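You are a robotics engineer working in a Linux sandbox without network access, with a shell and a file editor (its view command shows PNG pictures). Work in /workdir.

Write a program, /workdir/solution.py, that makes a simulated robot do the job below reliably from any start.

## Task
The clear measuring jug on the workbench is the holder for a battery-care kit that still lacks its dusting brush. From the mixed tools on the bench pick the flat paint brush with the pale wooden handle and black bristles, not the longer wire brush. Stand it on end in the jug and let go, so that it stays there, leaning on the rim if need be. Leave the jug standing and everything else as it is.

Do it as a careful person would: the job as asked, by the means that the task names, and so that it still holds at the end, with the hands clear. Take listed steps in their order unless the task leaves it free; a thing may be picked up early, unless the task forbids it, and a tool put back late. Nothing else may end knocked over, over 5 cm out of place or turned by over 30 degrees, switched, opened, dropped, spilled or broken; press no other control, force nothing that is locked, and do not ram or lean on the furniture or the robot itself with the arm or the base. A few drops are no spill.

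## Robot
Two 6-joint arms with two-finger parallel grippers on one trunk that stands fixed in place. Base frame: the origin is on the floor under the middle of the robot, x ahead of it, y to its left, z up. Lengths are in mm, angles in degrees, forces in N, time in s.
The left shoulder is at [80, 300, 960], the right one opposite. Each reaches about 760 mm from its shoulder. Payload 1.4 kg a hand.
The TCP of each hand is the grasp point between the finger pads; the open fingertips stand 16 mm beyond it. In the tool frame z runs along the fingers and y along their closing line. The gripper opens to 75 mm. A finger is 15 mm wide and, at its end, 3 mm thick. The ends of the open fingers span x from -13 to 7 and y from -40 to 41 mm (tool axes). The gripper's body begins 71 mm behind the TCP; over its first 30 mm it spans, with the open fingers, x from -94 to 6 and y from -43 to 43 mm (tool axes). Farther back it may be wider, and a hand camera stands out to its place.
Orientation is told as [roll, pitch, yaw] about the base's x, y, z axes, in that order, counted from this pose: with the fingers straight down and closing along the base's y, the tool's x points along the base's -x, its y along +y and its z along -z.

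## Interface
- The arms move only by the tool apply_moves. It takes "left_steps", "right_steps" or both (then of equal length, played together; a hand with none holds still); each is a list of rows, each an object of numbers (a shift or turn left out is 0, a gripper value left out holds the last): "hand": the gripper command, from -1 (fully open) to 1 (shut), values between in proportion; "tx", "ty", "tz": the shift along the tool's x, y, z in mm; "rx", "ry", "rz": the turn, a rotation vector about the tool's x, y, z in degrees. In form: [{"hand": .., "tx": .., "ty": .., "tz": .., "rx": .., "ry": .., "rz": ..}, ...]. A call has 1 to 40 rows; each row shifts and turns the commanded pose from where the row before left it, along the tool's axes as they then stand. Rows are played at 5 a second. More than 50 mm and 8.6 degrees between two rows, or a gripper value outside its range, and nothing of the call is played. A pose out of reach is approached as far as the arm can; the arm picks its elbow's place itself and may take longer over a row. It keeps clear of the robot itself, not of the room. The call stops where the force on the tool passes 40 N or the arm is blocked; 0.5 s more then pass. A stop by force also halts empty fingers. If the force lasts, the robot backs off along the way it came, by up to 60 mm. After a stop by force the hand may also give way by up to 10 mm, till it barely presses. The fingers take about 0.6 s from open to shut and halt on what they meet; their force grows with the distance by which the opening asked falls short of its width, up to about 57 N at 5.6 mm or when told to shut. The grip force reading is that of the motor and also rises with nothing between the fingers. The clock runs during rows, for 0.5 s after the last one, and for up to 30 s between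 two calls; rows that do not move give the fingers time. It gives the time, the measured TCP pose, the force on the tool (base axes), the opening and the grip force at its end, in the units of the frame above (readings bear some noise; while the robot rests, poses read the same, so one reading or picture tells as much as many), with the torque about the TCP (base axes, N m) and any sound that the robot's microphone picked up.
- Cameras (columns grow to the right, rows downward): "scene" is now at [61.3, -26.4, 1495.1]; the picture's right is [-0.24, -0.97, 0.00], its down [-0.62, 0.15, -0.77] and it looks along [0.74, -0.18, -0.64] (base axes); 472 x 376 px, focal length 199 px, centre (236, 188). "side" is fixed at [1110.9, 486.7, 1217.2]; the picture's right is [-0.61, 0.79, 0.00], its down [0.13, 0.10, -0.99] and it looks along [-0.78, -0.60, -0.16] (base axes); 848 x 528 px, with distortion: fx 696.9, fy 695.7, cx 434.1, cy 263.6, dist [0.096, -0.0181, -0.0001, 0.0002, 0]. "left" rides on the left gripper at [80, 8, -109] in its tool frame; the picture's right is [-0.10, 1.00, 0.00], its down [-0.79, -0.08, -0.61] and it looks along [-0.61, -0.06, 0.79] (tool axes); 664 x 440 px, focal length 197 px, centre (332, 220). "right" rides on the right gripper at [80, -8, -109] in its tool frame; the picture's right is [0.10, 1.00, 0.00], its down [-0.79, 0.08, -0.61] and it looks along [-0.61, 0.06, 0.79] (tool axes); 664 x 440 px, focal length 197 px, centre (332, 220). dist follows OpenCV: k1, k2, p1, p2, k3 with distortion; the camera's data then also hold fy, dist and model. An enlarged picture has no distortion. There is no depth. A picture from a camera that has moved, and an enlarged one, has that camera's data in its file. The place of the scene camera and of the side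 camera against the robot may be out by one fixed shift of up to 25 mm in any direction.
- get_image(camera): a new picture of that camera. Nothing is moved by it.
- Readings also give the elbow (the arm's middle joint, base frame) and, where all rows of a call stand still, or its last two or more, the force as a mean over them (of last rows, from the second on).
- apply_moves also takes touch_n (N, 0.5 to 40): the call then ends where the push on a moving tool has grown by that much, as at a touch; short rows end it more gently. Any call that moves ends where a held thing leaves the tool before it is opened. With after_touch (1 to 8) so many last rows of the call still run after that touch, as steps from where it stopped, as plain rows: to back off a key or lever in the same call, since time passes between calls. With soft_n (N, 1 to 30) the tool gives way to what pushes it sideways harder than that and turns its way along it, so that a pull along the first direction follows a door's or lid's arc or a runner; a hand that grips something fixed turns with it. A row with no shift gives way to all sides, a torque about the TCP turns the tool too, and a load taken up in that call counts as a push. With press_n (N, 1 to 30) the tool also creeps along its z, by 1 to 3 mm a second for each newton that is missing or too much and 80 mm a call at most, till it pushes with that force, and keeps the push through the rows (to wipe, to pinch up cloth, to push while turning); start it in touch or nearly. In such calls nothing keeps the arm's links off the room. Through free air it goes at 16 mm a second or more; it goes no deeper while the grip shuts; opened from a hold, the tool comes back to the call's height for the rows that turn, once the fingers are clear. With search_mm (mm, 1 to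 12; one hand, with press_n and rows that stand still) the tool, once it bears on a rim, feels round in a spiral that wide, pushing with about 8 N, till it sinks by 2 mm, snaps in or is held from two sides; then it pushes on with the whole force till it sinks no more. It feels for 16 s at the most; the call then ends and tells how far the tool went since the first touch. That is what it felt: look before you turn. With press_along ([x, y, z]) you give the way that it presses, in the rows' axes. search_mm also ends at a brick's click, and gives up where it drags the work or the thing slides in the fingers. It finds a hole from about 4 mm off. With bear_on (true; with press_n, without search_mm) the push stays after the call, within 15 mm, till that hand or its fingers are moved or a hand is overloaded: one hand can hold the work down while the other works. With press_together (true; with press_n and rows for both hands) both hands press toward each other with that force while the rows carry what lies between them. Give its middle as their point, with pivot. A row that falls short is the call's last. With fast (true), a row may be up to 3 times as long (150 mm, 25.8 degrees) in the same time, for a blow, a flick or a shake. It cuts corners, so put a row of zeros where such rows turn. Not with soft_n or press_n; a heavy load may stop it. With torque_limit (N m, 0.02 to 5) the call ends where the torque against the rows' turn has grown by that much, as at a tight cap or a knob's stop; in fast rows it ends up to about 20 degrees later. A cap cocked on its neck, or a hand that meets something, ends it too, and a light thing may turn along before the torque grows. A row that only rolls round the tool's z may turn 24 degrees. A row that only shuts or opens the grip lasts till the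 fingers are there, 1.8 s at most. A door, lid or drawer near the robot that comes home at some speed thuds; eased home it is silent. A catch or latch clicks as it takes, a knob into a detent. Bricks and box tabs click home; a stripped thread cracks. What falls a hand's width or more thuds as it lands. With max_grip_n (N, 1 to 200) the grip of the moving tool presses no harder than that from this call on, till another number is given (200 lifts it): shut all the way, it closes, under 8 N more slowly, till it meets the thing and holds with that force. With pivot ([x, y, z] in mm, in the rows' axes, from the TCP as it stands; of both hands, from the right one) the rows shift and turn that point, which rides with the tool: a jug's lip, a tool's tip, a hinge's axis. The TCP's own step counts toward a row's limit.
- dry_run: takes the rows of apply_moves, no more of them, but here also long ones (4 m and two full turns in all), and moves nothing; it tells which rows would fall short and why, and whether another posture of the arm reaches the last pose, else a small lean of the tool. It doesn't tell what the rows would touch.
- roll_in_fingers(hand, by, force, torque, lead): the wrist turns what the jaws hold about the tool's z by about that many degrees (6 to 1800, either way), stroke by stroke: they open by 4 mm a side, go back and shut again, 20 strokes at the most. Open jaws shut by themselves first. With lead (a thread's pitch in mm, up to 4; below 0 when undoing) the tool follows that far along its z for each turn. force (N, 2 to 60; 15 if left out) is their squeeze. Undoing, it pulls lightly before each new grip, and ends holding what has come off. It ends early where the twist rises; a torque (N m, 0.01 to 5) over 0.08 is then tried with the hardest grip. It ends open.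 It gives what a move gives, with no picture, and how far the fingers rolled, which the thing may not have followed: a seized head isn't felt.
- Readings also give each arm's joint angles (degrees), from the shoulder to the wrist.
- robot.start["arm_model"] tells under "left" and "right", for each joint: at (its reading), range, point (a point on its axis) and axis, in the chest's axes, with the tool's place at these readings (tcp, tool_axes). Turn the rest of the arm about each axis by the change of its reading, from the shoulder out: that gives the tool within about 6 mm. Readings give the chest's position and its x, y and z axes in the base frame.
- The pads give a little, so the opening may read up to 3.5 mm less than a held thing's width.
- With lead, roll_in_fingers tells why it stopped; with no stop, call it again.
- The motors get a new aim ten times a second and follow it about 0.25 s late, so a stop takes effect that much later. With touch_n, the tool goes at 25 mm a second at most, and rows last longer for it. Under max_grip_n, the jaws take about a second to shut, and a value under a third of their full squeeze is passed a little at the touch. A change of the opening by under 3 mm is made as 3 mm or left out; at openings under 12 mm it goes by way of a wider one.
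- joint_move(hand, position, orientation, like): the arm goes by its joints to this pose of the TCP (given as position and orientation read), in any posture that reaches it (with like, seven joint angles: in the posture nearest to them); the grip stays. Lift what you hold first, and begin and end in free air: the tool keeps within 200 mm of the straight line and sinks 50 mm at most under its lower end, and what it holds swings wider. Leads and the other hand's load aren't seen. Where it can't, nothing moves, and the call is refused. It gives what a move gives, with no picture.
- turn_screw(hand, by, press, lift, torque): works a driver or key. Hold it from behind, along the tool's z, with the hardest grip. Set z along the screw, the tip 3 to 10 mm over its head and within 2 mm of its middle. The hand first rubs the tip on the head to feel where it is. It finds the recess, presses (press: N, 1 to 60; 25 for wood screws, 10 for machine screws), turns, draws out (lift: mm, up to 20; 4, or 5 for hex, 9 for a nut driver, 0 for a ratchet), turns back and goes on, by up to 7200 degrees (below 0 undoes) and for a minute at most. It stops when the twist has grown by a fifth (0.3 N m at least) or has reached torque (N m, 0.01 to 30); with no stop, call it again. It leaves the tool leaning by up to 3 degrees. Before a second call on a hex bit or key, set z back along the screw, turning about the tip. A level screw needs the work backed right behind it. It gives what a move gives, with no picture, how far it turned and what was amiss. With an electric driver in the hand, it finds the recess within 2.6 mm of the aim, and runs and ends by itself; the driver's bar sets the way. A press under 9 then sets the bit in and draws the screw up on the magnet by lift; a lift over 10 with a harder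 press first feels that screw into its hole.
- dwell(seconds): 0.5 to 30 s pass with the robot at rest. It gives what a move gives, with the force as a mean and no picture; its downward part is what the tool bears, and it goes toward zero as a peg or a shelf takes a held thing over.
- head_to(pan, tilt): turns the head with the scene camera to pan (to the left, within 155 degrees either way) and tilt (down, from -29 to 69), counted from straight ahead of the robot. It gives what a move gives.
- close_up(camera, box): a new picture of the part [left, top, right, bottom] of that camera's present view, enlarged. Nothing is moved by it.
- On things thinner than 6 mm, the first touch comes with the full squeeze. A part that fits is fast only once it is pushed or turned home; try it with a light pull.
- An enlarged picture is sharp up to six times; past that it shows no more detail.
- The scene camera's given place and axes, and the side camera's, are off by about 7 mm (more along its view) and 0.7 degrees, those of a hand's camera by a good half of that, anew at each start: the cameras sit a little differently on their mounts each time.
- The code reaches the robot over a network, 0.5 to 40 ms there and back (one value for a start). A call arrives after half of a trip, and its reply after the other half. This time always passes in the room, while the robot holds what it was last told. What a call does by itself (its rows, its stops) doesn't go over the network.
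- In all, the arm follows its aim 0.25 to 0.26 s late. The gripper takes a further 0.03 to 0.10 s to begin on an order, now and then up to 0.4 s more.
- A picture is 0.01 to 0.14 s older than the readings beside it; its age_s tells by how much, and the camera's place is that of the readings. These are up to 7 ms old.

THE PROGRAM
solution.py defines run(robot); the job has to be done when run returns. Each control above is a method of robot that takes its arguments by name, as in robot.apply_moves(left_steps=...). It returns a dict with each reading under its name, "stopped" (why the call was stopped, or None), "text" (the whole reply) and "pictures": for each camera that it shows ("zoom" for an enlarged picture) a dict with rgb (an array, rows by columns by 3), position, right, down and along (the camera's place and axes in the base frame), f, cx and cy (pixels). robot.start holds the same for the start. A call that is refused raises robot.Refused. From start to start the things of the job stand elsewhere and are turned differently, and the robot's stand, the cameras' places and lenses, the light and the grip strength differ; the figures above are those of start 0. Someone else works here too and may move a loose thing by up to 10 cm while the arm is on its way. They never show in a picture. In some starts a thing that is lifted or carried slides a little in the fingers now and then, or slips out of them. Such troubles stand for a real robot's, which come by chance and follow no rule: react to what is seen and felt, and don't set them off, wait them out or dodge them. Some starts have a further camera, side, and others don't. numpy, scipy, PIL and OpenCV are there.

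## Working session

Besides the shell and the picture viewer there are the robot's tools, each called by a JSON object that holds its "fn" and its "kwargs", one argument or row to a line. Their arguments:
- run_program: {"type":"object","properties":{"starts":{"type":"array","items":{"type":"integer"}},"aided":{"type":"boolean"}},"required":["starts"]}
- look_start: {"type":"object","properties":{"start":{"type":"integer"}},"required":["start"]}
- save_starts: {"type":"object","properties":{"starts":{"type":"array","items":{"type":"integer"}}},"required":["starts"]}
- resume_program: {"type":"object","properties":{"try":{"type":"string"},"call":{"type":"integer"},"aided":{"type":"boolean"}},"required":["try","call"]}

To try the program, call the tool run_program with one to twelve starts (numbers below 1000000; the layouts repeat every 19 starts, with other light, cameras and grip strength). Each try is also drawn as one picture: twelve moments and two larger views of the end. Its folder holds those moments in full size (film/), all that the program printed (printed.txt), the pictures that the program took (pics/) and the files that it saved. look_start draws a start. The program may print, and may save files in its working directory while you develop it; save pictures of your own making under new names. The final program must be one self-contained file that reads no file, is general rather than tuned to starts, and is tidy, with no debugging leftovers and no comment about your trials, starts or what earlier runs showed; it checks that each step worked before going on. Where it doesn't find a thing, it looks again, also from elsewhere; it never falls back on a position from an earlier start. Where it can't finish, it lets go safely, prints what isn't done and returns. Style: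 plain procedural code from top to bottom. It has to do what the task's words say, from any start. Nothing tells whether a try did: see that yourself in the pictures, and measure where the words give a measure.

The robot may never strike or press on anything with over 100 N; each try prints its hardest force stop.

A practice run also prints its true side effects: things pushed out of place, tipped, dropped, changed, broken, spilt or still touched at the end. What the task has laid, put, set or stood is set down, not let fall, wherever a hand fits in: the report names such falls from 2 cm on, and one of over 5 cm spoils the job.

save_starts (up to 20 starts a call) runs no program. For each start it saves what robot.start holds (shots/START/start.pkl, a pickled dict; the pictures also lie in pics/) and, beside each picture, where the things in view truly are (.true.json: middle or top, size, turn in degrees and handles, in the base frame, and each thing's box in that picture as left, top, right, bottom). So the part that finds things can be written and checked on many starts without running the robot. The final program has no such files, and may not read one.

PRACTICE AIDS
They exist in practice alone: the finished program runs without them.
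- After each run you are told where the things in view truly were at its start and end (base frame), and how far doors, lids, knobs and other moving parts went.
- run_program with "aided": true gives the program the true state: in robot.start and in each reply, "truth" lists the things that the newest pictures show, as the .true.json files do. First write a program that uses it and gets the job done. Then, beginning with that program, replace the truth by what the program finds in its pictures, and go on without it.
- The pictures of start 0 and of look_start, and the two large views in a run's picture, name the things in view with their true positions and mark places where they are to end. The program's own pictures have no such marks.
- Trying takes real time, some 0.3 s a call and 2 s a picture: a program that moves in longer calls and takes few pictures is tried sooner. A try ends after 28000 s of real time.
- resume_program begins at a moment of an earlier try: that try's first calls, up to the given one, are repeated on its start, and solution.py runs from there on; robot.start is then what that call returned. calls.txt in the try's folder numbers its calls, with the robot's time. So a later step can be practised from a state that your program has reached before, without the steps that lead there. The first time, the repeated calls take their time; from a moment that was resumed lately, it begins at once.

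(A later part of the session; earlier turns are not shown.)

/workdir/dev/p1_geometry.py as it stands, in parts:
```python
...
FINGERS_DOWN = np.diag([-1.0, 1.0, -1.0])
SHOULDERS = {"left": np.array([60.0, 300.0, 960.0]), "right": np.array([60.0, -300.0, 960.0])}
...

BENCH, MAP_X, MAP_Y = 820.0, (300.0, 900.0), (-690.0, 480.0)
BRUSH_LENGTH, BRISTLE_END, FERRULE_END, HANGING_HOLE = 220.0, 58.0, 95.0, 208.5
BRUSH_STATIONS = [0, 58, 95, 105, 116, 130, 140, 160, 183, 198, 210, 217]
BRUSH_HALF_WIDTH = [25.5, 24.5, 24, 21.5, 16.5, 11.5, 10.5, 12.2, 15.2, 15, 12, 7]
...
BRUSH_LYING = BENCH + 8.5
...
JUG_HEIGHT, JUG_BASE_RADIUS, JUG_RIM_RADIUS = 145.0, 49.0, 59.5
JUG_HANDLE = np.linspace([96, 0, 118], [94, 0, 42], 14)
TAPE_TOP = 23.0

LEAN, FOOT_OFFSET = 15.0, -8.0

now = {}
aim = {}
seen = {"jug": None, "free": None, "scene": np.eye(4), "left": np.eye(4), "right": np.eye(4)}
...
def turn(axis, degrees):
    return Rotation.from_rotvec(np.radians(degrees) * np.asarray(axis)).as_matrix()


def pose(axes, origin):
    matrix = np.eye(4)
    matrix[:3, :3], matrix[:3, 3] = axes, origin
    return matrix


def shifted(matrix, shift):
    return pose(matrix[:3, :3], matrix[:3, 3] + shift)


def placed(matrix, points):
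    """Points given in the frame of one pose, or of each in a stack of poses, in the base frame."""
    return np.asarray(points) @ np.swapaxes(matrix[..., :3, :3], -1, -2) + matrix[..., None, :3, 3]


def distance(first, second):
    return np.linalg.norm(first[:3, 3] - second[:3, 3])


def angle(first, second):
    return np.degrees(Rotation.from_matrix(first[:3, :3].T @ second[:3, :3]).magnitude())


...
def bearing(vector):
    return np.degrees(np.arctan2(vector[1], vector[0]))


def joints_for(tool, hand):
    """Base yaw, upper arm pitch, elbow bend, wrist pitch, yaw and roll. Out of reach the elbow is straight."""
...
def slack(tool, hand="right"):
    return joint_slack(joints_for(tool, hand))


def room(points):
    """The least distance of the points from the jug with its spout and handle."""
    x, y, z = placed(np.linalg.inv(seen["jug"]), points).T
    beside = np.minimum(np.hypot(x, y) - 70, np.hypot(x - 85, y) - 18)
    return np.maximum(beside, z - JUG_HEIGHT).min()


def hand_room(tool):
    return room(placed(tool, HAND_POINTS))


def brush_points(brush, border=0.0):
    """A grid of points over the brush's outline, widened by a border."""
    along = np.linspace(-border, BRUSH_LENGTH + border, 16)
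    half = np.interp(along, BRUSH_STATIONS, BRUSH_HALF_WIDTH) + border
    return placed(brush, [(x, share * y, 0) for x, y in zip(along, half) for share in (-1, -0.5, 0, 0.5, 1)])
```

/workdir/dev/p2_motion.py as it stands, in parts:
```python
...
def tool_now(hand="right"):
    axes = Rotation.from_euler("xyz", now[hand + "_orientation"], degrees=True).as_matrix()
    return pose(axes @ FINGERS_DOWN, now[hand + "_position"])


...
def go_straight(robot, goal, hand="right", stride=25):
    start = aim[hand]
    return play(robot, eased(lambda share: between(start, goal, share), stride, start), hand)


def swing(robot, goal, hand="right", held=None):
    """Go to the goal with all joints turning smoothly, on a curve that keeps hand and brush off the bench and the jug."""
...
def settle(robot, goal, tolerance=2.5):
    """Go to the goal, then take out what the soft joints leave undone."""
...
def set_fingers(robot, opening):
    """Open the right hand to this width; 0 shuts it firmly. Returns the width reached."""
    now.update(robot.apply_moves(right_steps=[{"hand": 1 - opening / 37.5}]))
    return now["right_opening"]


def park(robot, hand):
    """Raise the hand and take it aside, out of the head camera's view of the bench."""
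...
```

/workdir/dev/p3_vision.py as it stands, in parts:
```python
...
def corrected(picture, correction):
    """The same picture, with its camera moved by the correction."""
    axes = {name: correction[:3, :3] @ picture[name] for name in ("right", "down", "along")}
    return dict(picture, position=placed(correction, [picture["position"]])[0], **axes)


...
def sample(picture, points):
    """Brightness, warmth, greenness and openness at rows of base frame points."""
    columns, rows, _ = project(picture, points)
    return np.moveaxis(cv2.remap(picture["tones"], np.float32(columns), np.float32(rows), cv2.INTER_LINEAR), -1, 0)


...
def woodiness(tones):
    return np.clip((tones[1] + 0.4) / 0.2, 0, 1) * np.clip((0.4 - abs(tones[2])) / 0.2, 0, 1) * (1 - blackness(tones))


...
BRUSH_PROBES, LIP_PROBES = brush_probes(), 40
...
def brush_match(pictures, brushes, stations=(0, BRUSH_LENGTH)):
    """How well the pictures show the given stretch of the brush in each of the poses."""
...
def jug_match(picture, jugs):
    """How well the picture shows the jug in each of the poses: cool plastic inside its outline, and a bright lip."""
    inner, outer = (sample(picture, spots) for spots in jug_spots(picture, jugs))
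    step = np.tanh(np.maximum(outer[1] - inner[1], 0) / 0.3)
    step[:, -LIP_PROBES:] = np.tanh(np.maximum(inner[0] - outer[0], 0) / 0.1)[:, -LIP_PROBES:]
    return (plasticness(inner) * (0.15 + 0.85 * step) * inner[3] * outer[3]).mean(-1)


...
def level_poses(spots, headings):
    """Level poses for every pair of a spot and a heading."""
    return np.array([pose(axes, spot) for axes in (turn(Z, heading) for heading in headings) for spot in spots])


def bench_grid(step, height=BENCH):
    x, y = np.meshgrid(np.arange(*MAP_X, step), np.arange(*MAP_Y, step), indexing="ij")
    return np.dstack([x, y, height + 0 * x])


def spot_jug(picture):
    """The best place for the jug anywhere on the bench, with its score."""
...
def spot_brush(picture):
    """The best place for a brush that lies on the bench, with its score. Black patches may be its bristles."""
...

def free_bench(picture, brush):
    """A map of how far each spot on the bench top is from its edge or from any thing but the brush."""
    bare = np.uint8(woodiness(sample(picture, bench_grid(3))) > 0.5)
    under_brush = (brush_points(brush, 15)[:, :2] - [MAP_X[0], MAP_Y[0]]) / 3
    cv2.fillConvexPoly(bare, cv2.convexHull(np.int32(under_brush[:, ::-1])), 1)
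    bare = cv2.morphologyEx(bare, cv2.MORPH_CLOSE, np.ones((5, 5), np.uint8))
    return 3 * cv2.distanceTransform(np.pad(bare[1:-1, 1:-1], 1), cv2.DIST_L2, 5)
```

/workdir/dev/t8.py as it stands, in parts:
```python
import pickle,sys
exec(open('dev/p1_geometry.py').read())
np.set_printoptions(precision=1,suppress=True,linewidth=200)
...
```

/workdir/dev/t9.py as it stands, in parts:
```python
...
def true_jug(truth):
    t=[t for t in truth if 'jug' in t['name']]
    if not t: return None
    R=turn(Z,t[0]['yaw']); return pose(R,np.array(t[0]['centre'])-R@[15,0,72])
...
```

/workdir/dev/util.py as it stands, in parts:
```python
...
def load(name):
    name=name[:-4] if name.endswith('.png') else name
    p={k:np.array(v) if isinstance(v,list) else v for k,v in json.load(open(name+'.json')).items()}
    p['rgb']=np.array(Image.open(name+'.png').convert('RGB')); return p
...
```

View /workdir/m.png

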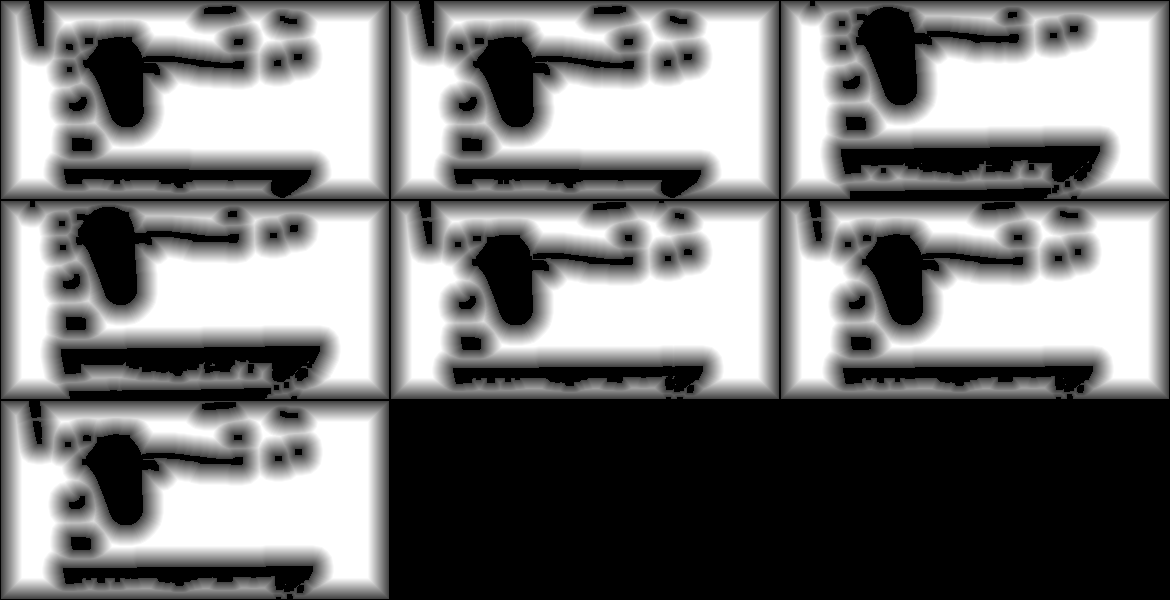

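```bash
cd /workdir; python - <<'E'
s=open('dev/p3_vision.py').read()
s=s.replace('''    step[:, -LIP_PROBES:] = np.tanh''','''    both_sides = step[:, :len(JUG_HANDLE)]
    both_sides[:] = np.minimum(both_sides, np.roll(both_sides, 1, axis=1))
    step[:, -LIP_PROBES:] = np.tanh''')
a=s.index("def free_bench")
s=s[:a]+'''def free_bench(picture, brush):
    """A map of how far each spot of the bench top is from its edge and from every thing but the brush."""
    tones = sample(picture, bench_grid(MAP_STEP))
    bare = np.uint8(woodiness(tones) * tones[3] > 0.5)
    under_brush = map_cells(brush_points(brush, 10))
    cv2.fillConvexPoly(bare, cv2.convexHull(under_brush[:, ::-1].copy()), 1)
    patches = cv2.connectedComponents(cv2.morphologyEx(bare, cv2.MORPH_CLOSE, np.ones((4, 4), np.uint8)))[1]
    top = patches == patches[tuple(np.int32(under_brush.mean(0)))]
    return MAP_STEP * cv2.distanceTransform(np.uint8(np.pad(top[1:-1, 1:-1], 1)), cv2.DIST_L2, 5)


def map_cells(points):
    low, high = np.transpose([MAP_X, MAP_Y])
    return np.int32((np.clip(points[..., :2], low, high - 1) - low) / MAP_STEP)


def survey(robot):
    """Look over the bench with the head camera. Notes the jug and the free bench; returns the brush, if it lies there."""
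    for centre in ((570, -100), (600, -380), (600, 220), (730, -100)):
        centre = np.array([*centre, BENCH])
        now.update(robot.head_to(pan=bearing(centre) / 2, tilt=50))
        wide = look(robot, "scene", centre, 430)
        jug, score = spot_jug(look(robot, "scene", placed(spot_jug(wide)[0], [[10, 0, 70]])[0], 170))
        if score > JUG_MATCH:
            level = pose(np.eye(3), (BENCH - jug[2, 3]) * Z)
            seen["scene"], seen["jug"], wide = level @ seen["scene"], level @ jug, corrected(wide, level)
        brush, score = spot_brush(look(robot, "scene", placed(spot_brush(wide)[0], [110 * X])[0], 170))
        if score > BRUSH_MATCH and seen["jug"] is not None:
            seen["free"] = free_bench(wide, brush)
            return brush
    return None


def brush_from_hand(robot, guess, station):
    """Where the right hand's camera sees the lying brush, or None if it isn't near the guess."""
    picture = look(robot, "right")
    brush, score = best_pose(lambda poses: brush_match([picture], poses), guess, [16, 16, 10, 3, 3, 4], station * X)
    level = turn(Z, bearing(brush[:3, 0]))
    return pose(level, placed(brush, [station * X])[0] - level @ X * station) if score > HAND_MATCH else None


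def brush_in_hand(robot, held):
    """The brush's pose in the tool frame, as the right hand's camera sees it, or None."""
    picture = look(robot, "right")
    brush, score = best_pose(lambda poses: brush_match([picture], poses), tool_now() @ held,
                             [8, 2, 2, 3, 8, 2], placed(np.linalg.inv(held), [7 * Z])[0])
    return np.linalg.inv(tool_now()) @ brush if score > HAND_MATCH else None


def look_at_jug(robot):
    """Pictures of the jug from the head and the left hand, made to agree on its place. None if it isn't seen."""
    for _ in range(2):
        head = look(robot, "scene", seen["jug"][:3, 3] + 125 * Z, 175)
        jug, score = best_pose(lambda poses: jug_match(head, poses), seen["jug"], [5, 5, 0, 0, 0, 3])
        if score < JUG_MATCH:
            jug, score = spot_jug(head)
        moved, seen["jug"] = distance(jug, seen["jug"]), jug if score > JUG_MATCH else seen["jug"]
        if score > JUG_MATCH and moved < 20:
            break
    else:
        return None
    side = look(robot, "left", jug[:3, 3] + 150 * Z, 260)
    from_side, score = best_pose(lambda poses: jug_match(side, poses), jug, [16, 16, 16, 3, 3, 3], 100 * Z)
    if score < JUG_MATCH:
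        return [head]
    seen["left"] = jug @ np.linalg.inv(from_side) @ seen["left"]
    return [head, corrected(side, jug @ np.linalg.inv(from_side))]
'''
open('dev/p3_vision.py','w').write(s)
s=open('dev/p1_geometry.py').read()
s=s.replace("BENCH, MAP_X, MAP_Y = 820.0, (300.0, 900.0), (-690.0, 480.0)\n","BENCH, MAP_X, MAP_Y, MAP_STEP = 820.0, (300.0, 900.0), (-690.0, 480.0), 3.0\n")
s=s.replace("LEAN, FOOT_OFFSET = 15.0, -8.0\n","LEAN, FOOT_OFFSET = 15.0, -8.0\nJUG_MATCH, BRUSH_MATCH, HAND_MATCH = 0.5, 0.6, 0.55\n")
open('dev/p1_geometry.py','w').write(s)
E
cat > dev/p4_job.py <<'E'
# ---------------------------------------------------------------- planning

def grip_pose(station, facing, tilt, roll):
    """The tool in the brush frame, closing across the brush. Facing 1 has the hand's camera toward the bristles."""
    axes = turn(X, roll) @ np.diag([-facing, facing, -1.0]) @ turn(Y, tilt)
    return pose(axes, station * X - 7 * axes[:, 2])


def station_of(grip):
    return placed(grip, [7 * Z])[0, 0]


def ease(tool):
    """How comfortably the right hand can come down to this pose and lift from it; below zero it can't."""
    return min(slack(tool) - 8, slack(shifted(tool, 45 * Z)) - 2, (hand_room(tool) - 12) / 2)


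def standing_grip(brush):
    """The best grip on the handle for standing the brush up, with its ease."""
    grips = [(grip_pose(HANDLE_GRIP, 1, tilt, roll), abs(tilt - 20) / 4 + abs(roll) / 2)
             for tilt in (20, 12) for roll in (0, -6, 6)]
    return max(((grip, min(ease(brush @ grip), 20) - cost) for grip, cost in grips), key=lambda choice: choice[1])


def shifting_grip(brush):
    """The best grip for merely moving the brush over the bench, with its ease."""
    grips = [(grip_pose(station, facing, tilt, roll), cost + abs(tilt) / 10 + abs(roll) / 2)
             for station, cost in ((FERRULE_GRIP, 0), (HANDLE_GRIP, 6)) for facing in (1, -1)
             for tilt in range(-35, 21, 5) for roll in (0, -5, 5, -10, 10)]
    return max(((grip, min(ease(brush @ grip), 25) - cost) for grip, cost in grips), key=lambda choice: choice[1])


def resting_place(grip):
    """A free place on the bench where the brush can be laid from this grip and then be taken by its handle."""
    spots = [(x, y, BRUSH_LYING) for x in range(380, 640, 12) for y in range(-390, -100, 40)]
    places = level_poses(spots, range(0, 360, 15)) @ pose(np.eye(3), -110 * X)
    margins = seen["free"][tuple(map_cells(brush_points(places)).T)].min(0)
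    handle = grip_pose(HANDLE_GRIP, 1, 20, 0)

    def merit(place, margin):
        turning = angle(place @ grip, aim["right"])
        return min(ease(place @ grip) + 5, ease(place @ handle), (margin - 15) * 0.7, 25) - turning / 60

    choices = [(merit(place, margin), place) for place, margin in zip(places, margins) if margin >= min(15, margins.max())]
    return max(choices, key=lambda choice: choice[0])[1]


def standing(height, lean=LEAN):
    """The brush with its foot at this height in the jug, its flat side leaning toward the right shoulder."""
    outward = turn(Z, bearing(seen["jug"][:3, 3] - SHOULDERS["right"]))
    return pose(outward @ turn(Y, -90 - lean), seen["jug"][:3, 3] + outward @ [FOOT_OFFSET, 0, height])


# ---------------------------------------------------------------- the job

def holding():
    return now["right_opening"] > 12


def pick_up(robot, brush, grip):
    """Take the brush with this grip and lift it a little. False, with the hand open, if that didn't work."""
    station, tool = station_of(grip), brush @ grip
    away = (tool[:3, 3] - seen["jug"][:3, 3]) * [1, 1, 0]
    lookouts = [shifted(tool, rise * Z + back * away / np.linalg.norm(away)) for back in (0, 25, 50) for rise in (100, 80, 60, 45)]
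    if not swing(robot, max(lookouts, key=lambda lookout: min(slack(lookout) - 5, hand_room(lookout) - 45, 0))):
        return False
    from_hand = brush_from_hand(robot, brush, station)
    if from_hand is None:
        print("The brush is no longer where it was seen.")
        return False
    offset = pose(np.eye(3), (placed(from_hand, [station * X]) - placed(brush, [station * X]))[0] * [1, 1, 0])
    seen["scene"], seen["jug"] = offset @ seen["scene"], offset @ seen["jug"]
    seen["free"] = np.roll(seen["free"], np.int32(offset[:2, 3] / MAP_STEP), (0, 1))
    for _ in range(3):
        brush = from_hand
        if ease(brush @ grip) < -4 or not settle(robot, shifted(brush @ grip, 28 * Z)):
            return False
        from_hand = brush_from_hand(robot, brush, station)
        if from_hand is None:
            print("The brush is no longer where it was seen.")
            return False
        if np.linalg.norm((from_hand @ grip - tool_now())[:2, 3]) < 7 and angle(brush, from_hand) < 5:
            break
    lower(robot, shifted(from_hand @ grip, -20 * Z))
    width = 2 * np.interp(station, BRUSH_STATIONS, BRUSH_HALF_WIDTH)
    if abs(set_fingers(robot, 0) - width) > 6:
        print(f"The fingers shut to {now['right_opening']:.0f} mm, not on the brush.")
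        set_fingers(robot, 75)
        return False
    return go_straight(robot, shifted(tool_now(), 48 * Z), stride=12) and holding()


def lay_down(robot, grip):
    """Lay the held brush flat on a free place and open the hand."""
    tool = resting_place(grip) @ grip
    if swing(robot, shifted(tool, 45 * Z), held=np.linalg.inv(grip)) and holding():
        settle(robot, shifted(tool, 25 * Z))
    if holding():
        lower(robot, shifted(tool, -25 * Z))
    set_fingers(robot, 75)


def watch_jug(robot):
    """Put the left hand where its camera sees the jug from the side."""
    axes = turn(Z, -40) @ turn(Y, -80) @ FINGERS_DOWN @ turn(Z, 75)
    return swing(robot, pose(axes, seen["jug"][:3, 3] + [-160, 99, 315]), "left")


def brush_over_jug(robot, held, pivoting):
    """Measure the held brush against the jug. Returns its pose in the tool frame, or None."""
    pictures = look_at_jug(robot)
    if pictures is None:
        return None
    guess = tool_now() @ held
    stations = (max(0, JUG_HEIGHT - (guess[2, 3] - BENCH) - 35), station_of(np.linalg.inv(held)) - 25)
    spread = [pivoting * 2.5] * 3 + [2, pivoting, 2]
    brush, score = best_pose(lambda poses: brush_match(pictures, poses, stations), guess, spread, 120 * X)
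    return np.linalg.inv(tool_now()) @ brush if score > HAND_MATCH else None


def stand_in_jug(robot, grip):
    """Bring the held brush over the jug, line it up and set it down inside. False if it is not standing there."""
    held = brush_in_hand(robot, np.linalg.inv(grip))
    held = np.linalg.inv(grip) if held is None else held
    if not swing(robot, standing(JUG_HEIGHT + 50) @ np.linalg.inv(held), held=held):
        return False
    for pivoting in (5, 2.5, 2.5, 2.5, 2.5):
        held = brush_over_jug(robot, held, pivoting) if holding() else None
        if held is None:
            return False
        goal = standing(JUG_HEIGHT + 20)
        if distance(tool_now() @ held, goal) < 6 and angle(tool_now() @ held, goal) < 5:
            break
        if slack(goal @ np.linalg.inv(held)) < 0 or hand_room(standing(TAPE_TOP) @ np.linalg.inv(held)) < 5:
            return False
        settle(robot, goal @ np.linalg.inv(held))
    else:
        return False
    settle(robot, standing(105) @ np.linalg.inv(held))
    inside = brush_over_jug(robot, held, 2)
    held = held if inside is None else inside
    settle(robot, standing(50) @ np.linalg.inv(held))
    lower(robot, standing(TAPE_TOP) @ np.linalg.inv(held))
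    return holding()


def let_go(robot):
    """Open the fingers in two steps and draw them back from the standing brush."""
    set_fingers(robot, 45)
    set_fingers(robot, 75)
    go_straight(robot, shifted(aim["right"], 25 * Z - 100 * aim["right"][:3, 2]), stride=12)


def brush_stands(robot):
    """Whether the jug is upright with the brush's handle standing out of it."""
    pictures = look_at_jug(robot)
    if pictures is None:
        return False
    score = best_pose(lambda poses: brush_match(pictures, poses, (140, BRUSH_LENGTH)), standing(TAPE_TOP - 6, 21),
                      [10, 12, 6, 12, 5, 7], 135 * X)[1]
    return score > 0.45


def work(robot):
    """Try until the brush stands in the jug. Returns what kept it from that, or None."""
    for _ in range(14):
        park(robot, "right")
        park(robot, "left")
        brush = survey(robot)
        if brush is None:
            return "the jug wasn't found" if seen["jug"] is None else "the paint brush wasn't found on the bench"
        grip, merit = standing_grip(brush)
        if merit < 2:
            grip, merit = shifting_grip(brush)
            if ease(brush @ grip) < 0:
                return "the paint brush is out of reach"
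            if pick_up(robot, brush, grip):
                lay_down(robot, grip)
        elif watch_jug(robot) and pick_up(robot, brush, grip):
            if stand_in_jug(robot, grip):
                let_go(robot)
                park(robot, "right")
                if brush_stands(robot):
                    return None
            elif holding():
                lay_down(robot, grip)
        set_fingers(robot, 75)
    return "every attempt failed"


def run(robot):
    now.update(robot.start)
    aim.update({hand: tool_now(hand) for hand in SHOULDERS})
    trouble = work(robot)
    park(robot, "right")
    park(robot, "left")
    print(f"Not done: {trouble}." if trouble else "The brush stands in the jug.")
E
cat > dev/p9_log.py <<'E'


# ---- development logging
import pickle, inspect
np.set_printoptions(precision=1, suppress=True, linewidth=200)
LOG = []; TRUTH = [None]
def true_brush(truth):
    b = next((t for t in truth or [] if t['name'] == 'paint brush'), None)
    if b is None: return None
    c = np.array(b['centre']); x = np.array(b['handles'][0]) - c; x /= np.linalg.norm(x)
    return c - 110 * x, x
class Spy:
    def __init__(self, robot): self.r = robot; self.start = robot.start; self.Refused = robot.Refused
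    def __getattr__(self, name):
        def call(**kw):
            r = getattr(self.r, name)(**kw)
            if name in ('get_image', 'close_up'): TRUTH[0] = r.get('truth')
            return r
        return call
_look, _best, _run, _lower, _let_go = look, best_pose, run, lower, let_go
def look(robot, camera, *a):
    p = _look(robot, camera, *a)
    LOG.append(dict(tag=inspect.stack()[1].function, cam=camera, pic={k: v for k, v in p.items() if k != 'tones'}, truth=TRUTH[0], tool=tool_now(), left=tool_now('left'),
                    opening=now['right_opening'], seen={k: v for k, v in seen.items() if k != 'free'}, fits=[], time=now['time']))
    return p
def best_pose(match, guess, spread, pivot=(0, 0, 0)):
    P, s = _best(match, guess, spread, pivot); who = inspect.stack()[1].function
    LOG[-1]['fits'].append(dict(who=who, guess=guess, spread=spread, pivot=pivot, pose=P, score=s))
    if who in ('brush_from_hand', 'brush_in_hand', 'brush_over_jug', 'brush_stands'):
        line = '%3.0f %s %.2f' % (now['time'], who[6:], s); D = np.linalg.inv(guess) @ P
        line += ' d%s' % np.r_[placed(D, [pivot])[0] - pivot, Rotation.from_matrix(D[:3, :3]).as_rotvec(degrees=True)].round().astype(int)
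        if who in ('brush_over_jug', 'brush_stands'):
            R = turn(Z, bearing(seen['jug'][:3, 3] - SHOULDERS['right']))
            line += ' foot%s ax%s' % (((P[:3, 3] - seen['jug'][:3, 3]) @ R).round(), (P[:3, 0] @ R * 57.3)[:2].round()) + ' jug %s' % ['%.2f' % f['score'] for e in LOG[-2:] for f in e['fits'] if f['who'] == 'look_at_jug'] + true_state()
        print(line)
    return P, s
def true_state():
    t = true_brush(TRUTH[0]); j = next((t for t in TRUTH[0] or [] if 'jug' in t['name']), None)
    if t is None or j is None: return ''
    J = np.array(j['centre']) - turn(Z, j['yaw']) @ [15, 0, 72]; R = turn(Z, bearing(J - SHOULDERS['right']))
    return ' TRUE foot%s ax%s' % (((t[0] - J) @ R).round(), (t[1] @ R * 57.3)[:2].round())
def lower(robot, goal):
    r = _lower(robot, goal); print('%3.0f lower' % now['time'], r, (tool_now()[:3, 3] - goal[:3, 3]).round()); return r
def let_go(robot):
    look(robot, 'left', seen['jug'][:3, 3] + 150 * Z, 260); print('release', true_state()); _let_go(robot)
def run(robot):
    try: _run(Spy(robot))
    finally: pickle.dump(LOG, open('log.pkl', 'wb'))
E
cat > dev/build.sh <<'E'
#!/bin/bash
cd /workdir
( cat dev/p1_geometry.py; echo; cat dev/p2_motion.py; echo; echo; cat dev/p3_vision.py; echo; echo; cat dev/p4_job.py; [ "$1" = final ] || cat dev/p9_log.py ) | python -c "
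import sys,re; sys.stdout.write(re.sub(r'\n{4,}','\n\n\n',sys.stdin.read()))" > solution.py
python -m py_compile solution.py
E
chmod +x dev/build.sh; dev/build.sh; grep -n -B3 '^# ----' solution.py | head -30
cat > dev/t14.py <<'E'
__name__='lib'
exec(open('dev/t9.py').read()); exec(open('dev/p4_job.py').read())
import json
for s in range(19):
    f=glob.glob(f'shots/{s}/**/*scene.true.json',recursive=True)[0]; T=json.load(open(f)); T=T if isinstance(T,list) else T.get('things',T)
    b=[t for t in T if t['name']=='paint brush'][0]; c=np.array(b['centre']); B=pose(turn(Z,bearing(np.array(b['handles'][0])-c)),c)@pose(np.eye(3),-110*X)
    seen['jug']=J=true_jug(T); G=bench_grid(3); seen['free']=np.maximum(np.minimum(G[...,0]-(J[0,3]-160),J[0,3]+125-G[...,0]),0)
    g,m=standing_grip(B); line=f'{s} jug {J[:2,3]} brush {c[:2]} {bearing(B[:3,0]):.0f} direct {m:.0f}'
    if m<2:
        g,m=shifting_grip(B); aim['right']=B@g; t=time.time(); P=resting_place(g)
        line+=f' shift {m:.0f} ease {ease(B@g):.0f} room {hand_room(B@g):.0f} s={station_of(g):.0f} z={g[:3,2]*57} -> {placed(P,[110*X])[0,:2]} {bearing(P[:3,0]):.0f} ease {ease(P@g):.0f} then {standing_grip(P)[1]:.0f} margin {brush_points(P)[:,0].min()-J[0,3]+160:.0f} {time.time()-t:.1f}s'
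    print(line)
E
python dev/t14.py
```

```text
39-seen = {"jug": None, "free": None, "scene": np.eye(4), "left": np.eye(4), "right": np.eye(4)}
40-
41-
42:# ---------------------------------------------------------------- geometry
--
133-    return placed(brush, [(x, share * y, 0) for x, y in zip(along, half) for share in (-1, -0.5, 0, 0.5, 1)])
134-
135-
136:# ---------------------------------------------------------------- moving
--
254-    swing(robot, parked, hand)
255-
256-
257:# ---------------------------------------------------------------- seeing
--
539-    return [head, corrected(side, jug @ np.linalg.inv(from_side))]
540-
541-
542:# ---------------------------------------------------------------- planning
--
592-    return pose(outward @ turn(Y, -90 - lean), seen["jug"][:3, 3] + outward @ [FOOT_OFFSET, 0, height])
593-
594-
595:# ---------------------------------------------------------------- the job
--
738-    print(f"Not done: {trouble}." if trouble else "The brush stands in the jug.")
739-
740-
741:# ---- development logging
0 jug [630. 150.] brush [ 578. -195.] -11 direct -22 shift 23 ease 34 room 183 s=78 z=[ 19.5   0.  -53.6] -> [ 524. -350.] 90 ease 5 then 17 margin 28 0.4s
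1 jug [580. 100.] brush [ 571. -119.] 172 direct -33 shift 17 ease 26 room 63 s=78 z=[-28.5  -8.6 -48.6] -> [ 512. -310.] 105 ease 37 then 20 margin 55 0.5s
2 jug [530.  50.] brush [ 529. -140.] 19 direct -22 shift 9 ease 18 room 47 s=78 z=[ 32.7   8.1 -46. ] -> [ 428. -270.] 90 ease 8 then 18 margin 32 0.5s
3 jug [630. 100.] brush [ 595. -251.] 162 direct -39 shift 22 ease 35 room 181 s=78 z=[-32.7   0.  -46.7] -> [ 560. -350.] 105 ease 25 then 18 margin 53 0.4s
4 jug [580. 100.] brush [ 577. -230.] -98 direct 17
5 jug [630. 100.] brush [ 639. -196.] 49 direct -20 shift 21 ease 25 room 155 s=78 z=[ 32.7   0.  -46.7] -> [ 524. -310.] 90 ease 1 then 15 margin 28 0.3s
6 jug [530. 100.] brush [505. -90.] -21 direct -21 shift 10 ease 12 room 37 s=78 z=[  0.    5.  -56.8] -> [ 440. -270.] -90 ease 17 then 20 margin 44 0.4s
7 jug [530. 150.] brush [ 502. -110.] 2 direct -22 shift 24 ease 26 room 92 s=78 z=[  9.9   0.  -56.1] -> [ 440. -310.] 90 ease 15 then 19 margin 44 0.4s
8 jug [530.  50.] brush [ 508. -260.] -13 direct -22 shift 24 ease 31 room 141 s=78 z=[  9.9   0.  -56.1] -> [ 440. -310.] 90 ease 15 then 19 margin 44 0.4s
9 jug [580.  50.] brush [ 496. -259.] -126 direct -2 shift 24 ease 28 room 110 s=78 z=[-14.8   0.  -55.1] -> [ 512. -270.] -105 ease 21 then 20 margin 55 0.4s
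10 jug [580. 100.] brush [ 570. -195.] 63 direct -20 shift 22 ease 29 room 155 s=78 z=[ 24.1   0.  -51.7] -> [ 488. -310.] 90 ease 9 then 17 margin 42 0.4s
11 jug [580. 150.] brush [ 561. -103.] 90 direct -20 shift 19 ease 25 room 152 s=78 z=[ 32.7  -4.1 -46.5] -> [ 476. -270.] 90 ease 8 then 16 margin 30 0.4s
12 jug [580.  50.] brush [ 540. -290.] 20 direct -22 shift 24 ease 26 room 161 s=78 z=[  9.9   0.  -56.1] -> [ 488. -350.] 90 ease 10 then 17 margin 42 0.4s
13 jug [580. 100.] brush [ 572. -137.] 98 direct -20 shift 15 ease 21 room 93 s=78 z=[  9.9  -9.7 -55.3] -> [ 512. -310.] 105 ease 21 then 20 margin 55 0.4s
14 jug [580. 150.] brush [ 498. -135.] 125 direct 18
15 jug [580. 100.] brush [ 560. -207.] 54 direct -21 shift 23 ease 30 room 151 s=78 z=[ 19.5   0.  -53.6] -> [ 488. -310.] 90 ease 11 then 17 margin 42 0.4s
16 jug [630. 100.] brush [ 557. -177.] 67 direct -20 shift 22 ease 29 room 167 s=78 z=[ 24.1   0.  -51.7] -> [ 524. -350.] 90 ease 1 then 17 margin 28 0.3s
17 jug [530. 150.] brush [ 500. -204.] 163 direct -28 shift 24 ease 29 room 190 s=78 z=[-14.8   0.  -55.1] -> [ 464. -310.] 105 ease 28 then 20 margin 57 0.4s
18 jug [580. 100.] brush [ 559. -168.] -109 direct 3
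```

{"fn": "run_program", "kwargs": {
  "starts": [0,2,4],
  "aided": true
}}

```text
start 0: the program ran to its end; ended at 595 s after 303 calls; force stops 0; side effects: none; picture: runs/010_start0/film.png
truly, at the start (base frame, mm): paint brush middle [578.0, -195.0, 828.0], turned 169.0 degrees; measuring jug middle [630.0, 135.0, 892.0], turned -90.0 degrees; cross screwdriver middle [520.0, 220.0, 835.0], turned -90.0 degrees; insulating tape middle [660.0, 300.0, 829.0], turned -90.0 degrees; insulating tape middle [630.0, 150.0, 833.0], turned -90.0 degrees; right bench drawer middle [691.0, -337.0, 701.0], slid to 0.0 (shut 0.0, open 360.0); middle bench drawer middle [691.0, 230.0, 701.0], slid to 0.0 (shut 0.0, open 360.0); left red link clamp middle [765.0, 291.0, 827.0], turned -90.0 degrees; wing nut of the black inverter clamp middle [773.0, -299.0, 827.0], turned to 0.0 degrees (shut 0.0, open 180.0); right red link clamp middle [765.0, -211.0, 827.0], turned 90.0 degrees; wing nut of the right red link clamp middle [782.0, -241.0, 828.0], turned to -0.0 degrees (shut 0.0, open 180.0); black inverter clamp middle [790.0, -329.0, 827.0], turned -90.0 degrees; left black link clamp middle [835.0, 291.0, 827.0], turned -90.0 degrees
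truly, at the end (base frame, mm): paint brush middle [559.0, -419.0, 828.0], turned -75.0 degrees; measuring jug middle [630.0, 135.0, 892.0], turned -90.0 degrees; cross screwdriver middle [520.0, 220.0, 835.0], turned -90.0 degrees; insulating tape middle [660.0, 300.0, 829.0], turned -90.0 degrees; insulating tape middle [630.0, 150.0, 833.0], turned -90.0 degrees; left red link clamp middle [765.0, 291.0, 827.0], turned -90.0 degrees
truly, parts that move: right bench drawer slides from 0 (shut) to 360 (open) mm: 0 at the start, 0 to 0 on the way, 0 at the end; middle bench drawer slides from 0 (shut) to 360 (open) mm: 0 at the start, 0 to 0 on the way, 0 at the end; wing nut of the black inverter clamp turns from 0 (shut) to 180 (open) degrees: 0 at the start, 0 to 0 on the way, 0 at the end; wing nut of the right red link clamp turns from 0 (shut) to 180 (open) degrees: -0 at the start, -0 to -0 on the way, -0 at the end; wing nut of the left red link clamp turns from 0 (shut) to 180 (open) degrees: 0 at the start, 0 to 0 on the way, 0 at the end; wing nut of the right black link clamp turns from 0 (shut) to 180 (open) degrees: -0 at the start, -0 to -0 on the way, -0 at the end
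 17 from_hand 0.74 d[ 0  2 -3  1 -3 -3]
 21 from_hand 0.68 d[-5 -3  1  1 -3  0]
 26 lower True [ 1.  0. 30.]
 44 lower True [ 2. -1. 32.]
 72 from_hand 0.74 d[ 2  6 -5  1  4 -2]
 75 from_hand 0.75 d[ 0  6  2 -1  0  0]
 80 lower True [ 1. -0. 27.]
 84 in_hand 0.66 d[ 2 -4  2  1 -3 -2]
 94 over_jug 0.67 d[-25   4  -5  -2   5   3] foot[-50. -80. 183.] ax[-6. 14.] jug ['0.81', '0.66'] TRUE foot[-50. -80. 183.] ax[-5. 13.]
 96 over_jug 0.57 d[ 24  -1 -11   0  -2   1] foot[-39. -73. 190.] ax[-11.  12.] jug ['0.81', '0.66'] TRUE foot[-41. -74. 185.] ax[-11.  11.]
 98 over_jug 0.66 d[-22   5   9   0   4   0] foot[-63. -74. 140.] ax[-5. 11.] jug ['0.81', '0.66'] TRUE foot[-63. -74. 139.] ax[-6. 10.]
101 over_jug 0.65 d[-1  0  0  0  0  0] foot[-51. -75. 159.] ax[-9. 11.] jug ['0.81', '0.66'] TRUE foot[-51. -74. 158.] ax[-9. 10.]
103 over_jug 0.65 d[ 1 -1  0  1 -1 -1] foot[-50. -75. 164.] ax[-10.  10.] jug ['0.81', '0.66'] TRUE foot[-51. -75. 164.] ax[-9. 10.]
138 lower True [  3. -66.  35.]
173 from_hand 0.63 d[ -7  -7 -12   0   1  -1]
209 from_hand 0.67 d[-2 -4  6  1 -3 -2]
245 from_hand 0.69 d[ 1  6  1  0 -2 -1]
282 from_hand 0.68 d[ 0  0  1  1 -2 -1]
318 from_hand 0.68 d[ 0 -2  4  0 -4 -2]
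355 from_hand 0.68 d[ 0  2  0  1 -2 -1]
392 from_hand 0.68 d[ 0 -3  3  1 -3 -3]
429 from_hand 0.69 d[ 1  3  3  0 -3 -1]
466 from_hand 0.67 d[ 0  0  2  1 -2 -1]
502 from_hand 0.68 d[ 0  1  0  1 -2 -1]
540 from_hand 0.67 d[ 0  0  1  1 -2 -1]
577 from_hand 0.67 d[-1  1  4  1 -3 -1]
Not done: every attempt failed.

start 2: the program ran to its end; ended at 150 s after 128 calls; force stops 0; side effects: none; picture: runs/010_start2/film.png
truly, at the start (base frame, mm): paint brush middle [529.0, -140.0, 828.0], turned -161.0 degrees; measuring jug middle [530.0, 35.0, 892.0], turned -90.0 degrees; cross screwdriver middle [420.0, 120.0, 835.0], turned -90.0 degrees; insulating tape middle [560.0, 200.0, 829.0], turned -90.0 degrees; wing nut of the left red link clamp middle [648.0, 220.0, 827.0], turned to 0.0 degrees (shut 0.0, open 180.0); right red link clamp middle [665.0, -311.0, 827.0], turned 90.0 degrees; insulating tape middle [530.0, 50.0, 833.0], turned -90.0 degrees; left red link clamp middle [665.0, 191.0, 827.0], turned -90.0 degrees; right bench drawer middle [591.0, -437.0, 701.0], slid to 0.0 (shut 0.0, open 360.0); middle bench drawer middle [591.0, 130.0, 701.0], slid to 0.0 (shut 0.0, open 360.0); black inverter clamp middle [690.0, -429.0, 827.0], turned -90.0 degrees; wing nut of the left black link clamp middle [718.0, 220.0, 827.0], turned to 0.0 degrees (shut 0.0, open 180.0); multimeter dial middle [735.0, 315.0, 861.0], turned to 0.0 degrees (shut -50.0, open 50.0); right black link clamp middle [735.0, -311.0, 827.0], turned 90.0 degrees; left black link clamp middle [735.0, 191.0, 827.0], turned -90.0 degrees; multimeter middle [766.0, 315.0, 837.0], turned -90.0 degrees
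truly, at the end (base frame, mm): paint brush middle [495.0, 22.0, 949.0], turned 36.0 degrees; measuring jug middle [530.0, 36.0, 892.0], turned -90.0 degrees; wing nut of the black inverter clamp middle [673.0, -399.0, 827.0], turned to 0.0 degrees (shut 0.0, open 180.0); black inverter clamp middle [690.0, -429.0, 827.0], turned -90.0 degrees; right red link clamp middle [665.0, -311.0, 827.0], turned 90.0 degrees; wing nut of the right red link clamp middle [682.0, -341.0, 828.0], turned to -0.0 degrees (shut 0.0, open 180.0); insulating tape middle [560.0, 200.0, 829.0], turned -90.0 degrees; right bench drawer middle [591.0, -437.0, 701.0], slid to 0.0 (shut 0.0, open 360.0); cross screwdriver middle [420.0, 120.0, 835.0], turned -90.0 degrees; wing nut of the left red link clamp middle [648.0, 220.0, 827.0], turned to 0.0 degrees (shut 0.0, open 180.0); multimeter dial middle [735.0, 315.0, 861.0], turned to 0.0 degrees (shut -50.0, open 50.0); right black link clamp middle [735.0, -311.0, 827.0], turned 90.0 degrees; left red link clamp middle [665.0, 191.0, 827.0], turned -90.0 degrees; multimeter middle [766.0, 315.0, 837.0], turned -90.0 degrees
truly, parts that move: wing nut of the left red link clamp turns from 0 (shut) to 180 (open) degrees: 0 at the start, 0 to 0 on the way, 0 at the end; right bench drawer slides from 0 (shut) to 360 (open) mm: 0 at the start, 0 to 0 on the way, 0 at the end; middle bench drawer slides from 0 (shut) to 360 (open) mm: 0 at the start, 0 to 0 on the way, 0 at the end; wing nut of the left black link clamp turns from 0 (shut) to 180 (open) degrees: 0 at the start, 0 to 0 on the way, 0 at the end; multimeter dial turns from -50 (shut) to 50 (open) degrees: 0 at the start, 0 to 0 on the way, 0 at the end; wing nut of the black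 inverter clamp turns from 0 (shut) to 180 (open) degrees: 0 at the start, 0 to 0 on the way, 0 at the end; wing nut of the right red link clamp turns from 0 (shut) to 180 (open) degrees: -0 at the start, -0 to -0 on the way, -0 at the end; wing nut of the right black link clamp turns from 0 (shut) to 180 (open) degrees: -0 at the start, -0 to -0 on the way, -0 at the end
 18 from_hand 0.74 d[-25   0   8   3   0  -3]
 21 from_hand 0.67 d[-5 74  2  4  0  2]
 26 from_hand 0.61 d[-5  0 -2  3  0 -2]
 32 lower True [ 1.  0. 24.]
 50 lower True [ 1.  0. 30.]
 78 from_hand 0.70 d[-7 -4  9  0  4 -3]
 81 from_hand 0.65 d[ 0  1 -1 -1  2 -1]
 89 lower True [ 0. -0. 15.]
 93 in_hand 0.60 d[ 0  3  5  1  1 -4]
105 over_jug 0.63 d[-11 -14  -6   1   4   2] foot[-13. -23. 173.] ax[-9.  3.] jug ['0.71', '0.52'] TRUE foot[-13. -24. 175.] ax[-11.   5.]
109 over_jug 0.62 d[ 1  1  2 -2  0  0] foot[-15.  -2. 165.] ax[-13.   1.] jug ['0.71', '0.56'] TRUE foot[-15.  -2. 167.] ax[-14.   2.]
113 over_jug 0.60 d[-1  1  0  2 -1  0] foot[-10.   0. 162.] ax[-14.   0.] jug ['0.71', '0.56'] TRUE foot[-13.  -1. 165.] ax[-14.   2.]
118 over_jug 0.62 d[ 0 -1  0  1  0  0] foot[-13.  -1. 102.] ax[-14.   0.] jug ['0.59', '0.56'] TRUE foot[-14.  -4. 106.] ax[-14.   2.]
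131 lower False [-0. -0.  0.]
release  TRUE foot[-13.  -2.  26.] ax[-14.   2.]
142 stands 0.78 d[ 12  -7 -12   2  -1   6] foot[  1. -21.  34.] ax[-21.   6.] jug ['0.72', '0.56'] TRUE foot[-15.  -4.  23.] ax[-16.   1.]
The brush stands in the jug.

start 4: the program ran to its end; ended at 46 s after 28 calls; force stops 0; side effects: none; picture: runs/010_start4/film.png
truly, at the start (base frame, mm): paint brush middle [577.0, -230.0, 828.0], turned 82.0 degrees; measuring jug middle [580.0, 85.0, 892.0], turned -90.0 degrees; cross screwdriver middle [470.0, 170.0, 835.0], turned -90.0 degrees; insulating tape middle [610.0, 250.0, 829.0], turned -90.0 degrees; insulating tape middle [580.0, 100.0, 833.0], turned -90.0 degrees; wing nut of the left red link clamp middle [698.0, 270.0, 827.0], turned to 0.0 degrees (shut 0.0, open 180.0); right bench drawer middle [641.0, -387.0, 701.0], slid to 0.0 (shut 0.0, open 360.0); right red link clamp middle [715.0, -261.0, 827.0], turned 90.0 degrees; left red link clamp middle [715.0, 241.0, 827.0], turned -90.0 degrees; middle bench drawer middle [641.0, 180.0, 701.0], slid to 0.0 (shut 0.0, open 360.0); wing nut of the black inverter clamp middle [723.0, -349.0, 827.0], turned to 0.0 degrees (shut 0.0, open 180.0); wing nut of the right red link clamp middle [732.0, -291.0, 828.0], turned to -0.0 degrees (shut 0.0, open 180.0); black inverter clamp middle [740.0, -379.0, 827.0], turned -90.0 degrees; wing nut of the left black link clamp middle [768.0, 270.0, 827.0], turned to 0.0 degrees (shut 0.0, open 180.0); right black link clamp middle [785.0, -261.0, 827.0], turned 90.0 degrees; multimeter dial middle [785.0, 365.0, 861.0], turned to 0.0 degrees (shut -50.0, open 50.0)
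truly, at the end (base frame, mm): paint brush middle [634.0, -204.0, 828.0], turned 82.0 degrees; measuring jug middle [580.0, 85.0, 892.0], turned -90.0 degrees; cross screwdriver middle [470.0, 170.0, 835.0], turned -90.0 degrees; insulating tape middle [610.0, 250.0, 829.0], turned -90.0 degrees; wing nut of the black inverter clamp middle [723.0, -349.0, 827.0], turned to 0.0 degrees (shut 0.0, open 180.0); black inverter clamp middle [740.0, -379.0, 827.0], turned -90.0 degrees; right bench drawer middle [641.0, -387.0, 701.0], slid to 0.0 (shut 0.0, open 360.0); wing nut of the left red link clamp middle [698.0, 270.0, 827.0], turned to 0.0 degrees (shut 0.0, open 180.0); right red link clamp middle [715.0, -261.0, 827.0], turned 90.0 degrees; wing nut of the right red link clamp middle [732.0, -291.0, 828.0], turned to -0.0 degrees (shut 0.0, open 180.0); left red link clamp middle [715.0, 241.0, 827.0], turned -90.0 degrees; multimeter dial middle [785.0, 365.0, 861.0], turned to 0.0 degrees (shut -50.0, open 50.0); insulating tape middle [580.0, 100.0, 833.0], turned -90.0 degrees
truly, parts that move: wing nut of the left red link clamp turns from 0 (shut) to 180 (open) degrees: 0 at the start, 0 to 0 on the way, 0 at the end; right bench drawer slides from 0 (shut) to 360 (open) mm: 0 at the start, 0 to 0 on the way, 0 at the end; middle bench drawer slides from 0 (shut) to 360 (open) mm: 0 at the start, 0 to 0 on the way, 0 at the end; wing nut of the black inverter clamp turns from 0 (shut) to 180 (open) degrees: 0 at the start, 0 to 0 on the way, 0 at the end; wing nut of the right red link clamp turns from 0 (shut) to 180 (open) degrees: -0 at the start, -0 to -0 on the way, -0 at the end; wing nut of the left black link clamp turns from 0 (shut) to 180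 (open) degrees: 0 at the start, 0 to 0 on the way, 0 at the end; multimeter dial turns from -50 (shut) to 50 (open) degrees: 0 at the start, 0 to 0 on the way, 0 at the end; wing nut of the right black link clamp turns from 0 (shut) to 180 (open) degrees: -0 at the start, -0 to -0 on the way, -0 at the end
 25 from_hand 0.72 d[-13   3  16   1   3   0]
 28 from_hand 0.52 d[-8  8 13  1 -1  4]
The brush is no longer where it was seen.
Not done: the paint brush is out of reach.
```

```bash
cd /workdir; grep -n -E '^(6[0-9]|7[0-9]|8[0-5]) ' runs/010_start0/calls.txt | cut -d: -f2 | paste - - - -; cat > dev/t15.py <<'E'
__name__='lib'
exec(open('dev/t9.py').read())
for e in pickle.load(open('runs/010_start0/log.pkl','rb')):
    if 70<e['time']<180 and e['cam']!='scene': print(e['time'],e['tag'],e['cam'],e['tool'][:3,3],joints_for(e['tool'],'right'),e['left'][:3,3],joints_for(e['left'],'left'))
E
python dev/t15.py
```

```text
60 83.7 s apply_moves	61 83.7 s get_image	62 92.1 s apply_moves	63 93.8 s apply_moves
64 93.9 s get_image	65 93.9 s close_up	66 94.1 s get_image	67 94.2 s close_up
68 96.2 s apply_moves	69 96.2 s get_image	70 96.2 s close_up	71 96.5 s get_image
72 96.5 s close_up	73 98.5 s apply_moves	74 98.5 s get_image	75 98.5 s close_up
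76 98.8 s get_image	77 98.8 s close_up	78 100.9 s apply_moves	79 100.9 s get_image
80 100.9 s close_up	81 101.2 s get_image	82 101.2 s close_up	83 103.2 s apply_moves
84 103.2 s get_image	85 103.2 s close_up		
72.2 brush_from_hand right [ 535.7 -281.3  940.3] [ 14.   42.6  38.6  91.5 -20.4 -77.8] [ 479.   255.9 1132.9] [  5.9 106.2 111.1   9.5 -44.4  84.7]
75.2 brush_from_hand right [ 528.2 -278.3  858.8] [ 14.6  41.4  55.1  74.8 -20.5 -76. ] [ 479.   255.8 1132.9] [  5.9 106.2 111.1   9.5 -44.4  84.7]
83.7 brush_in_hand right [ 520.4 -279.7  875.3] [ 14.8  42.7  53.9  79.  -20.9 -75.5] [ 478.8  255.5 1133.1] [  5.8 106.2 111.1   9.5 -44.4  84.7]
93.8 look_at_jug left [ 587.1   75.3 1195.7] [ 38.8  45.4  13.9  41.8 -10.3 -10.4] [ 478.7  255.3 1133.2] [  5.8 106.2 111.1   9.6 -44.4  84.7]
96.2 look_at_jug left [ 581.2   63.2 1177.2] [36.7 57.9 42.3 23.4 -4.8 -8.9] [ 478.6  255.1 1133.2] [  5.8 106.3 111.1   9.6 -44.4  84.7]
98.5 look_at_jug left [ 579.1   57.8 1154.1] [36.3 59.6 48.5 20.9 -4.4 -8.4] [ 478.6  255.1 1133.2] [  5.8 106.3 111.1   9.6 -44.4  84.7]
100.9 look_at_jug left [ 579.7   56.9 1171. ] [36.  60.7 49.4 17.7 -3.7 -8.3] [ 478.6  255.1 1133.2] [  5.8 106.3 111.1   9.6 -44.4  84.7]
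103.2 look_at_jug left [ 579.8   55.9 1175.5] [35.9 60.7 48.4 18.6 -3.5 -8. ] [ 478.6  255.1 1133.2] [  5.8 106.3 111.1   9.6 -44.4  84.7]
173.0 brush_from_hand right [ 577.3 -433.9 1046.6] [  -2.    40.9   17.2   96.9  -29.1 -109.1] [ 473.2  256.4 1132.9] [  6.1 107.4 111.7  10.4 -44.7  84.8]
```

View /workdir/runs/010_start0/film/02_103s.png

```text
The path /workdir/runs/010_start0/film/02_103s.png does not exist. Please provide a valid path.
```

```bash
cd /workdir; cat > dev/t16.py <<'E'
__name__='lib'
exec(open('dev/t9.py').read()); exec(open('dev/p4_job.py').read())
import json
rng=np.random.default_rng(0); R=[]
def skewed(st,f,t,r,k): return pose(turn(Z,k),st*X-turn(Z,k)@X*st)@grip_pose(st,f,t,r)
for s in range(19):
    f=glob.glob(f'shots/{s}/**/*scene.true.json',recursive=True)[0]; T=json.load(open(f)); T=T if isinstance(T,list) else T.get('things',T)
    b=[t for t in T if t['name']=='paint brush'][0]; c=np.array(b['centre']); B0=pose(turn(Z,bearing(np.array(b['handles'][0])-c)),c)@pose(np.eye(3),-110*X)
    seen['jug']=J=true_jug(T); n=0
    while n<12:
        B=shifted(B0,turn(Z,rng.uniform(0,360))@X*rng.uniform(50,100)); P=brush_points(B)
        if placed(B,[90*X])[0,0]<J[0,3]-150 or P[:,0].max()>J[0,3]+128 or room(P)<5: continue
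        n+=1
        g,m=shifting_grip(B); a=max(ease(B@g),standing_grip(B)[1])
        sk={k:max(ease(B@skewed(st,f,t,r,q)) for st in(140,176) for f in(1,-1) for t in(-35,-25,-15,0,20) for r in(0,-10,10) for q in(-k,k)) if a<3 else 99 for k in(20,30,40)}
        rk=max(ease(B@pose(turn(Z,90*sd)@turn(Y,-t)@FINGERS_DOWN,[80,sd*35,7])) for sd in(1,-1) for t in(20,30,38)) if a<3 else 99
        R.append((a,*sk.values(),rk))
        if a<3: print(s,placed(B,[110*X])[0,:2].round(),round(bearing(B[:3,0])),'room %.0f'%room(P),'cable %.0f'%(J[0,3]+128-P[:,0].max()),np.round(R[-1]))
R=np.array(R); print(len(R),(R<3).mean(0),(R.max(1)<3).mean())
E
python dev/t16.py
```

```text
1 [583. -39.] 172 room 17 cable 13 [ -5.   4.   5.   7. -20.]
4 [ 643. -247.] -98 room 141 cable 24 [-20.  20.  29.  35.  -5.]
4 [ 665. -206.] -98 room 114 cable 3 [-20.   5.  18.  24. -20.]
4 [ 645. -226.] -98 room 122 cable 22 [-20.  21.  30.  35. -14.]
4 [ 650. -191.] -98 room 93 cable 18 [-20.  20.  28.  33. -20.]
4 [ 630. -249.] -98 room 139 cable 38 [-14.  29.  36.  41.  13.]
6 [480. -36.] -21 room 36 cable 73 [-4.  0.  5.  6. -7.]
11 [ 616. -111.] 90 room 54 cable 67 [-5. 18. 24. 19. 15.]
11 [620. -69.] 90 room 23 cable 63 [-20.  -1.   4.  -2. -14.]
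11 [619. -88.] 90 room 35 cable 64 [-20.   9.  13.   7.   4.]
11 [ 616. -123.] 90 room 65 cable 67 [-4. 20. 26. 25. 18.]
11 [ 615. -176.] 90 room 116 cable 67 [-5. 27. 33. 36. 27.]
13 [635. -85.] 98 room 11 cable 33 [-20. -14.  -8. -13. -20.]
13 [ 654. -152.] 98 room 60 cable 13 [-20. -20. -12.   6. -20.]
228 [0.1 0.  0.  0.  0. ] 0.0043859649122807015
```

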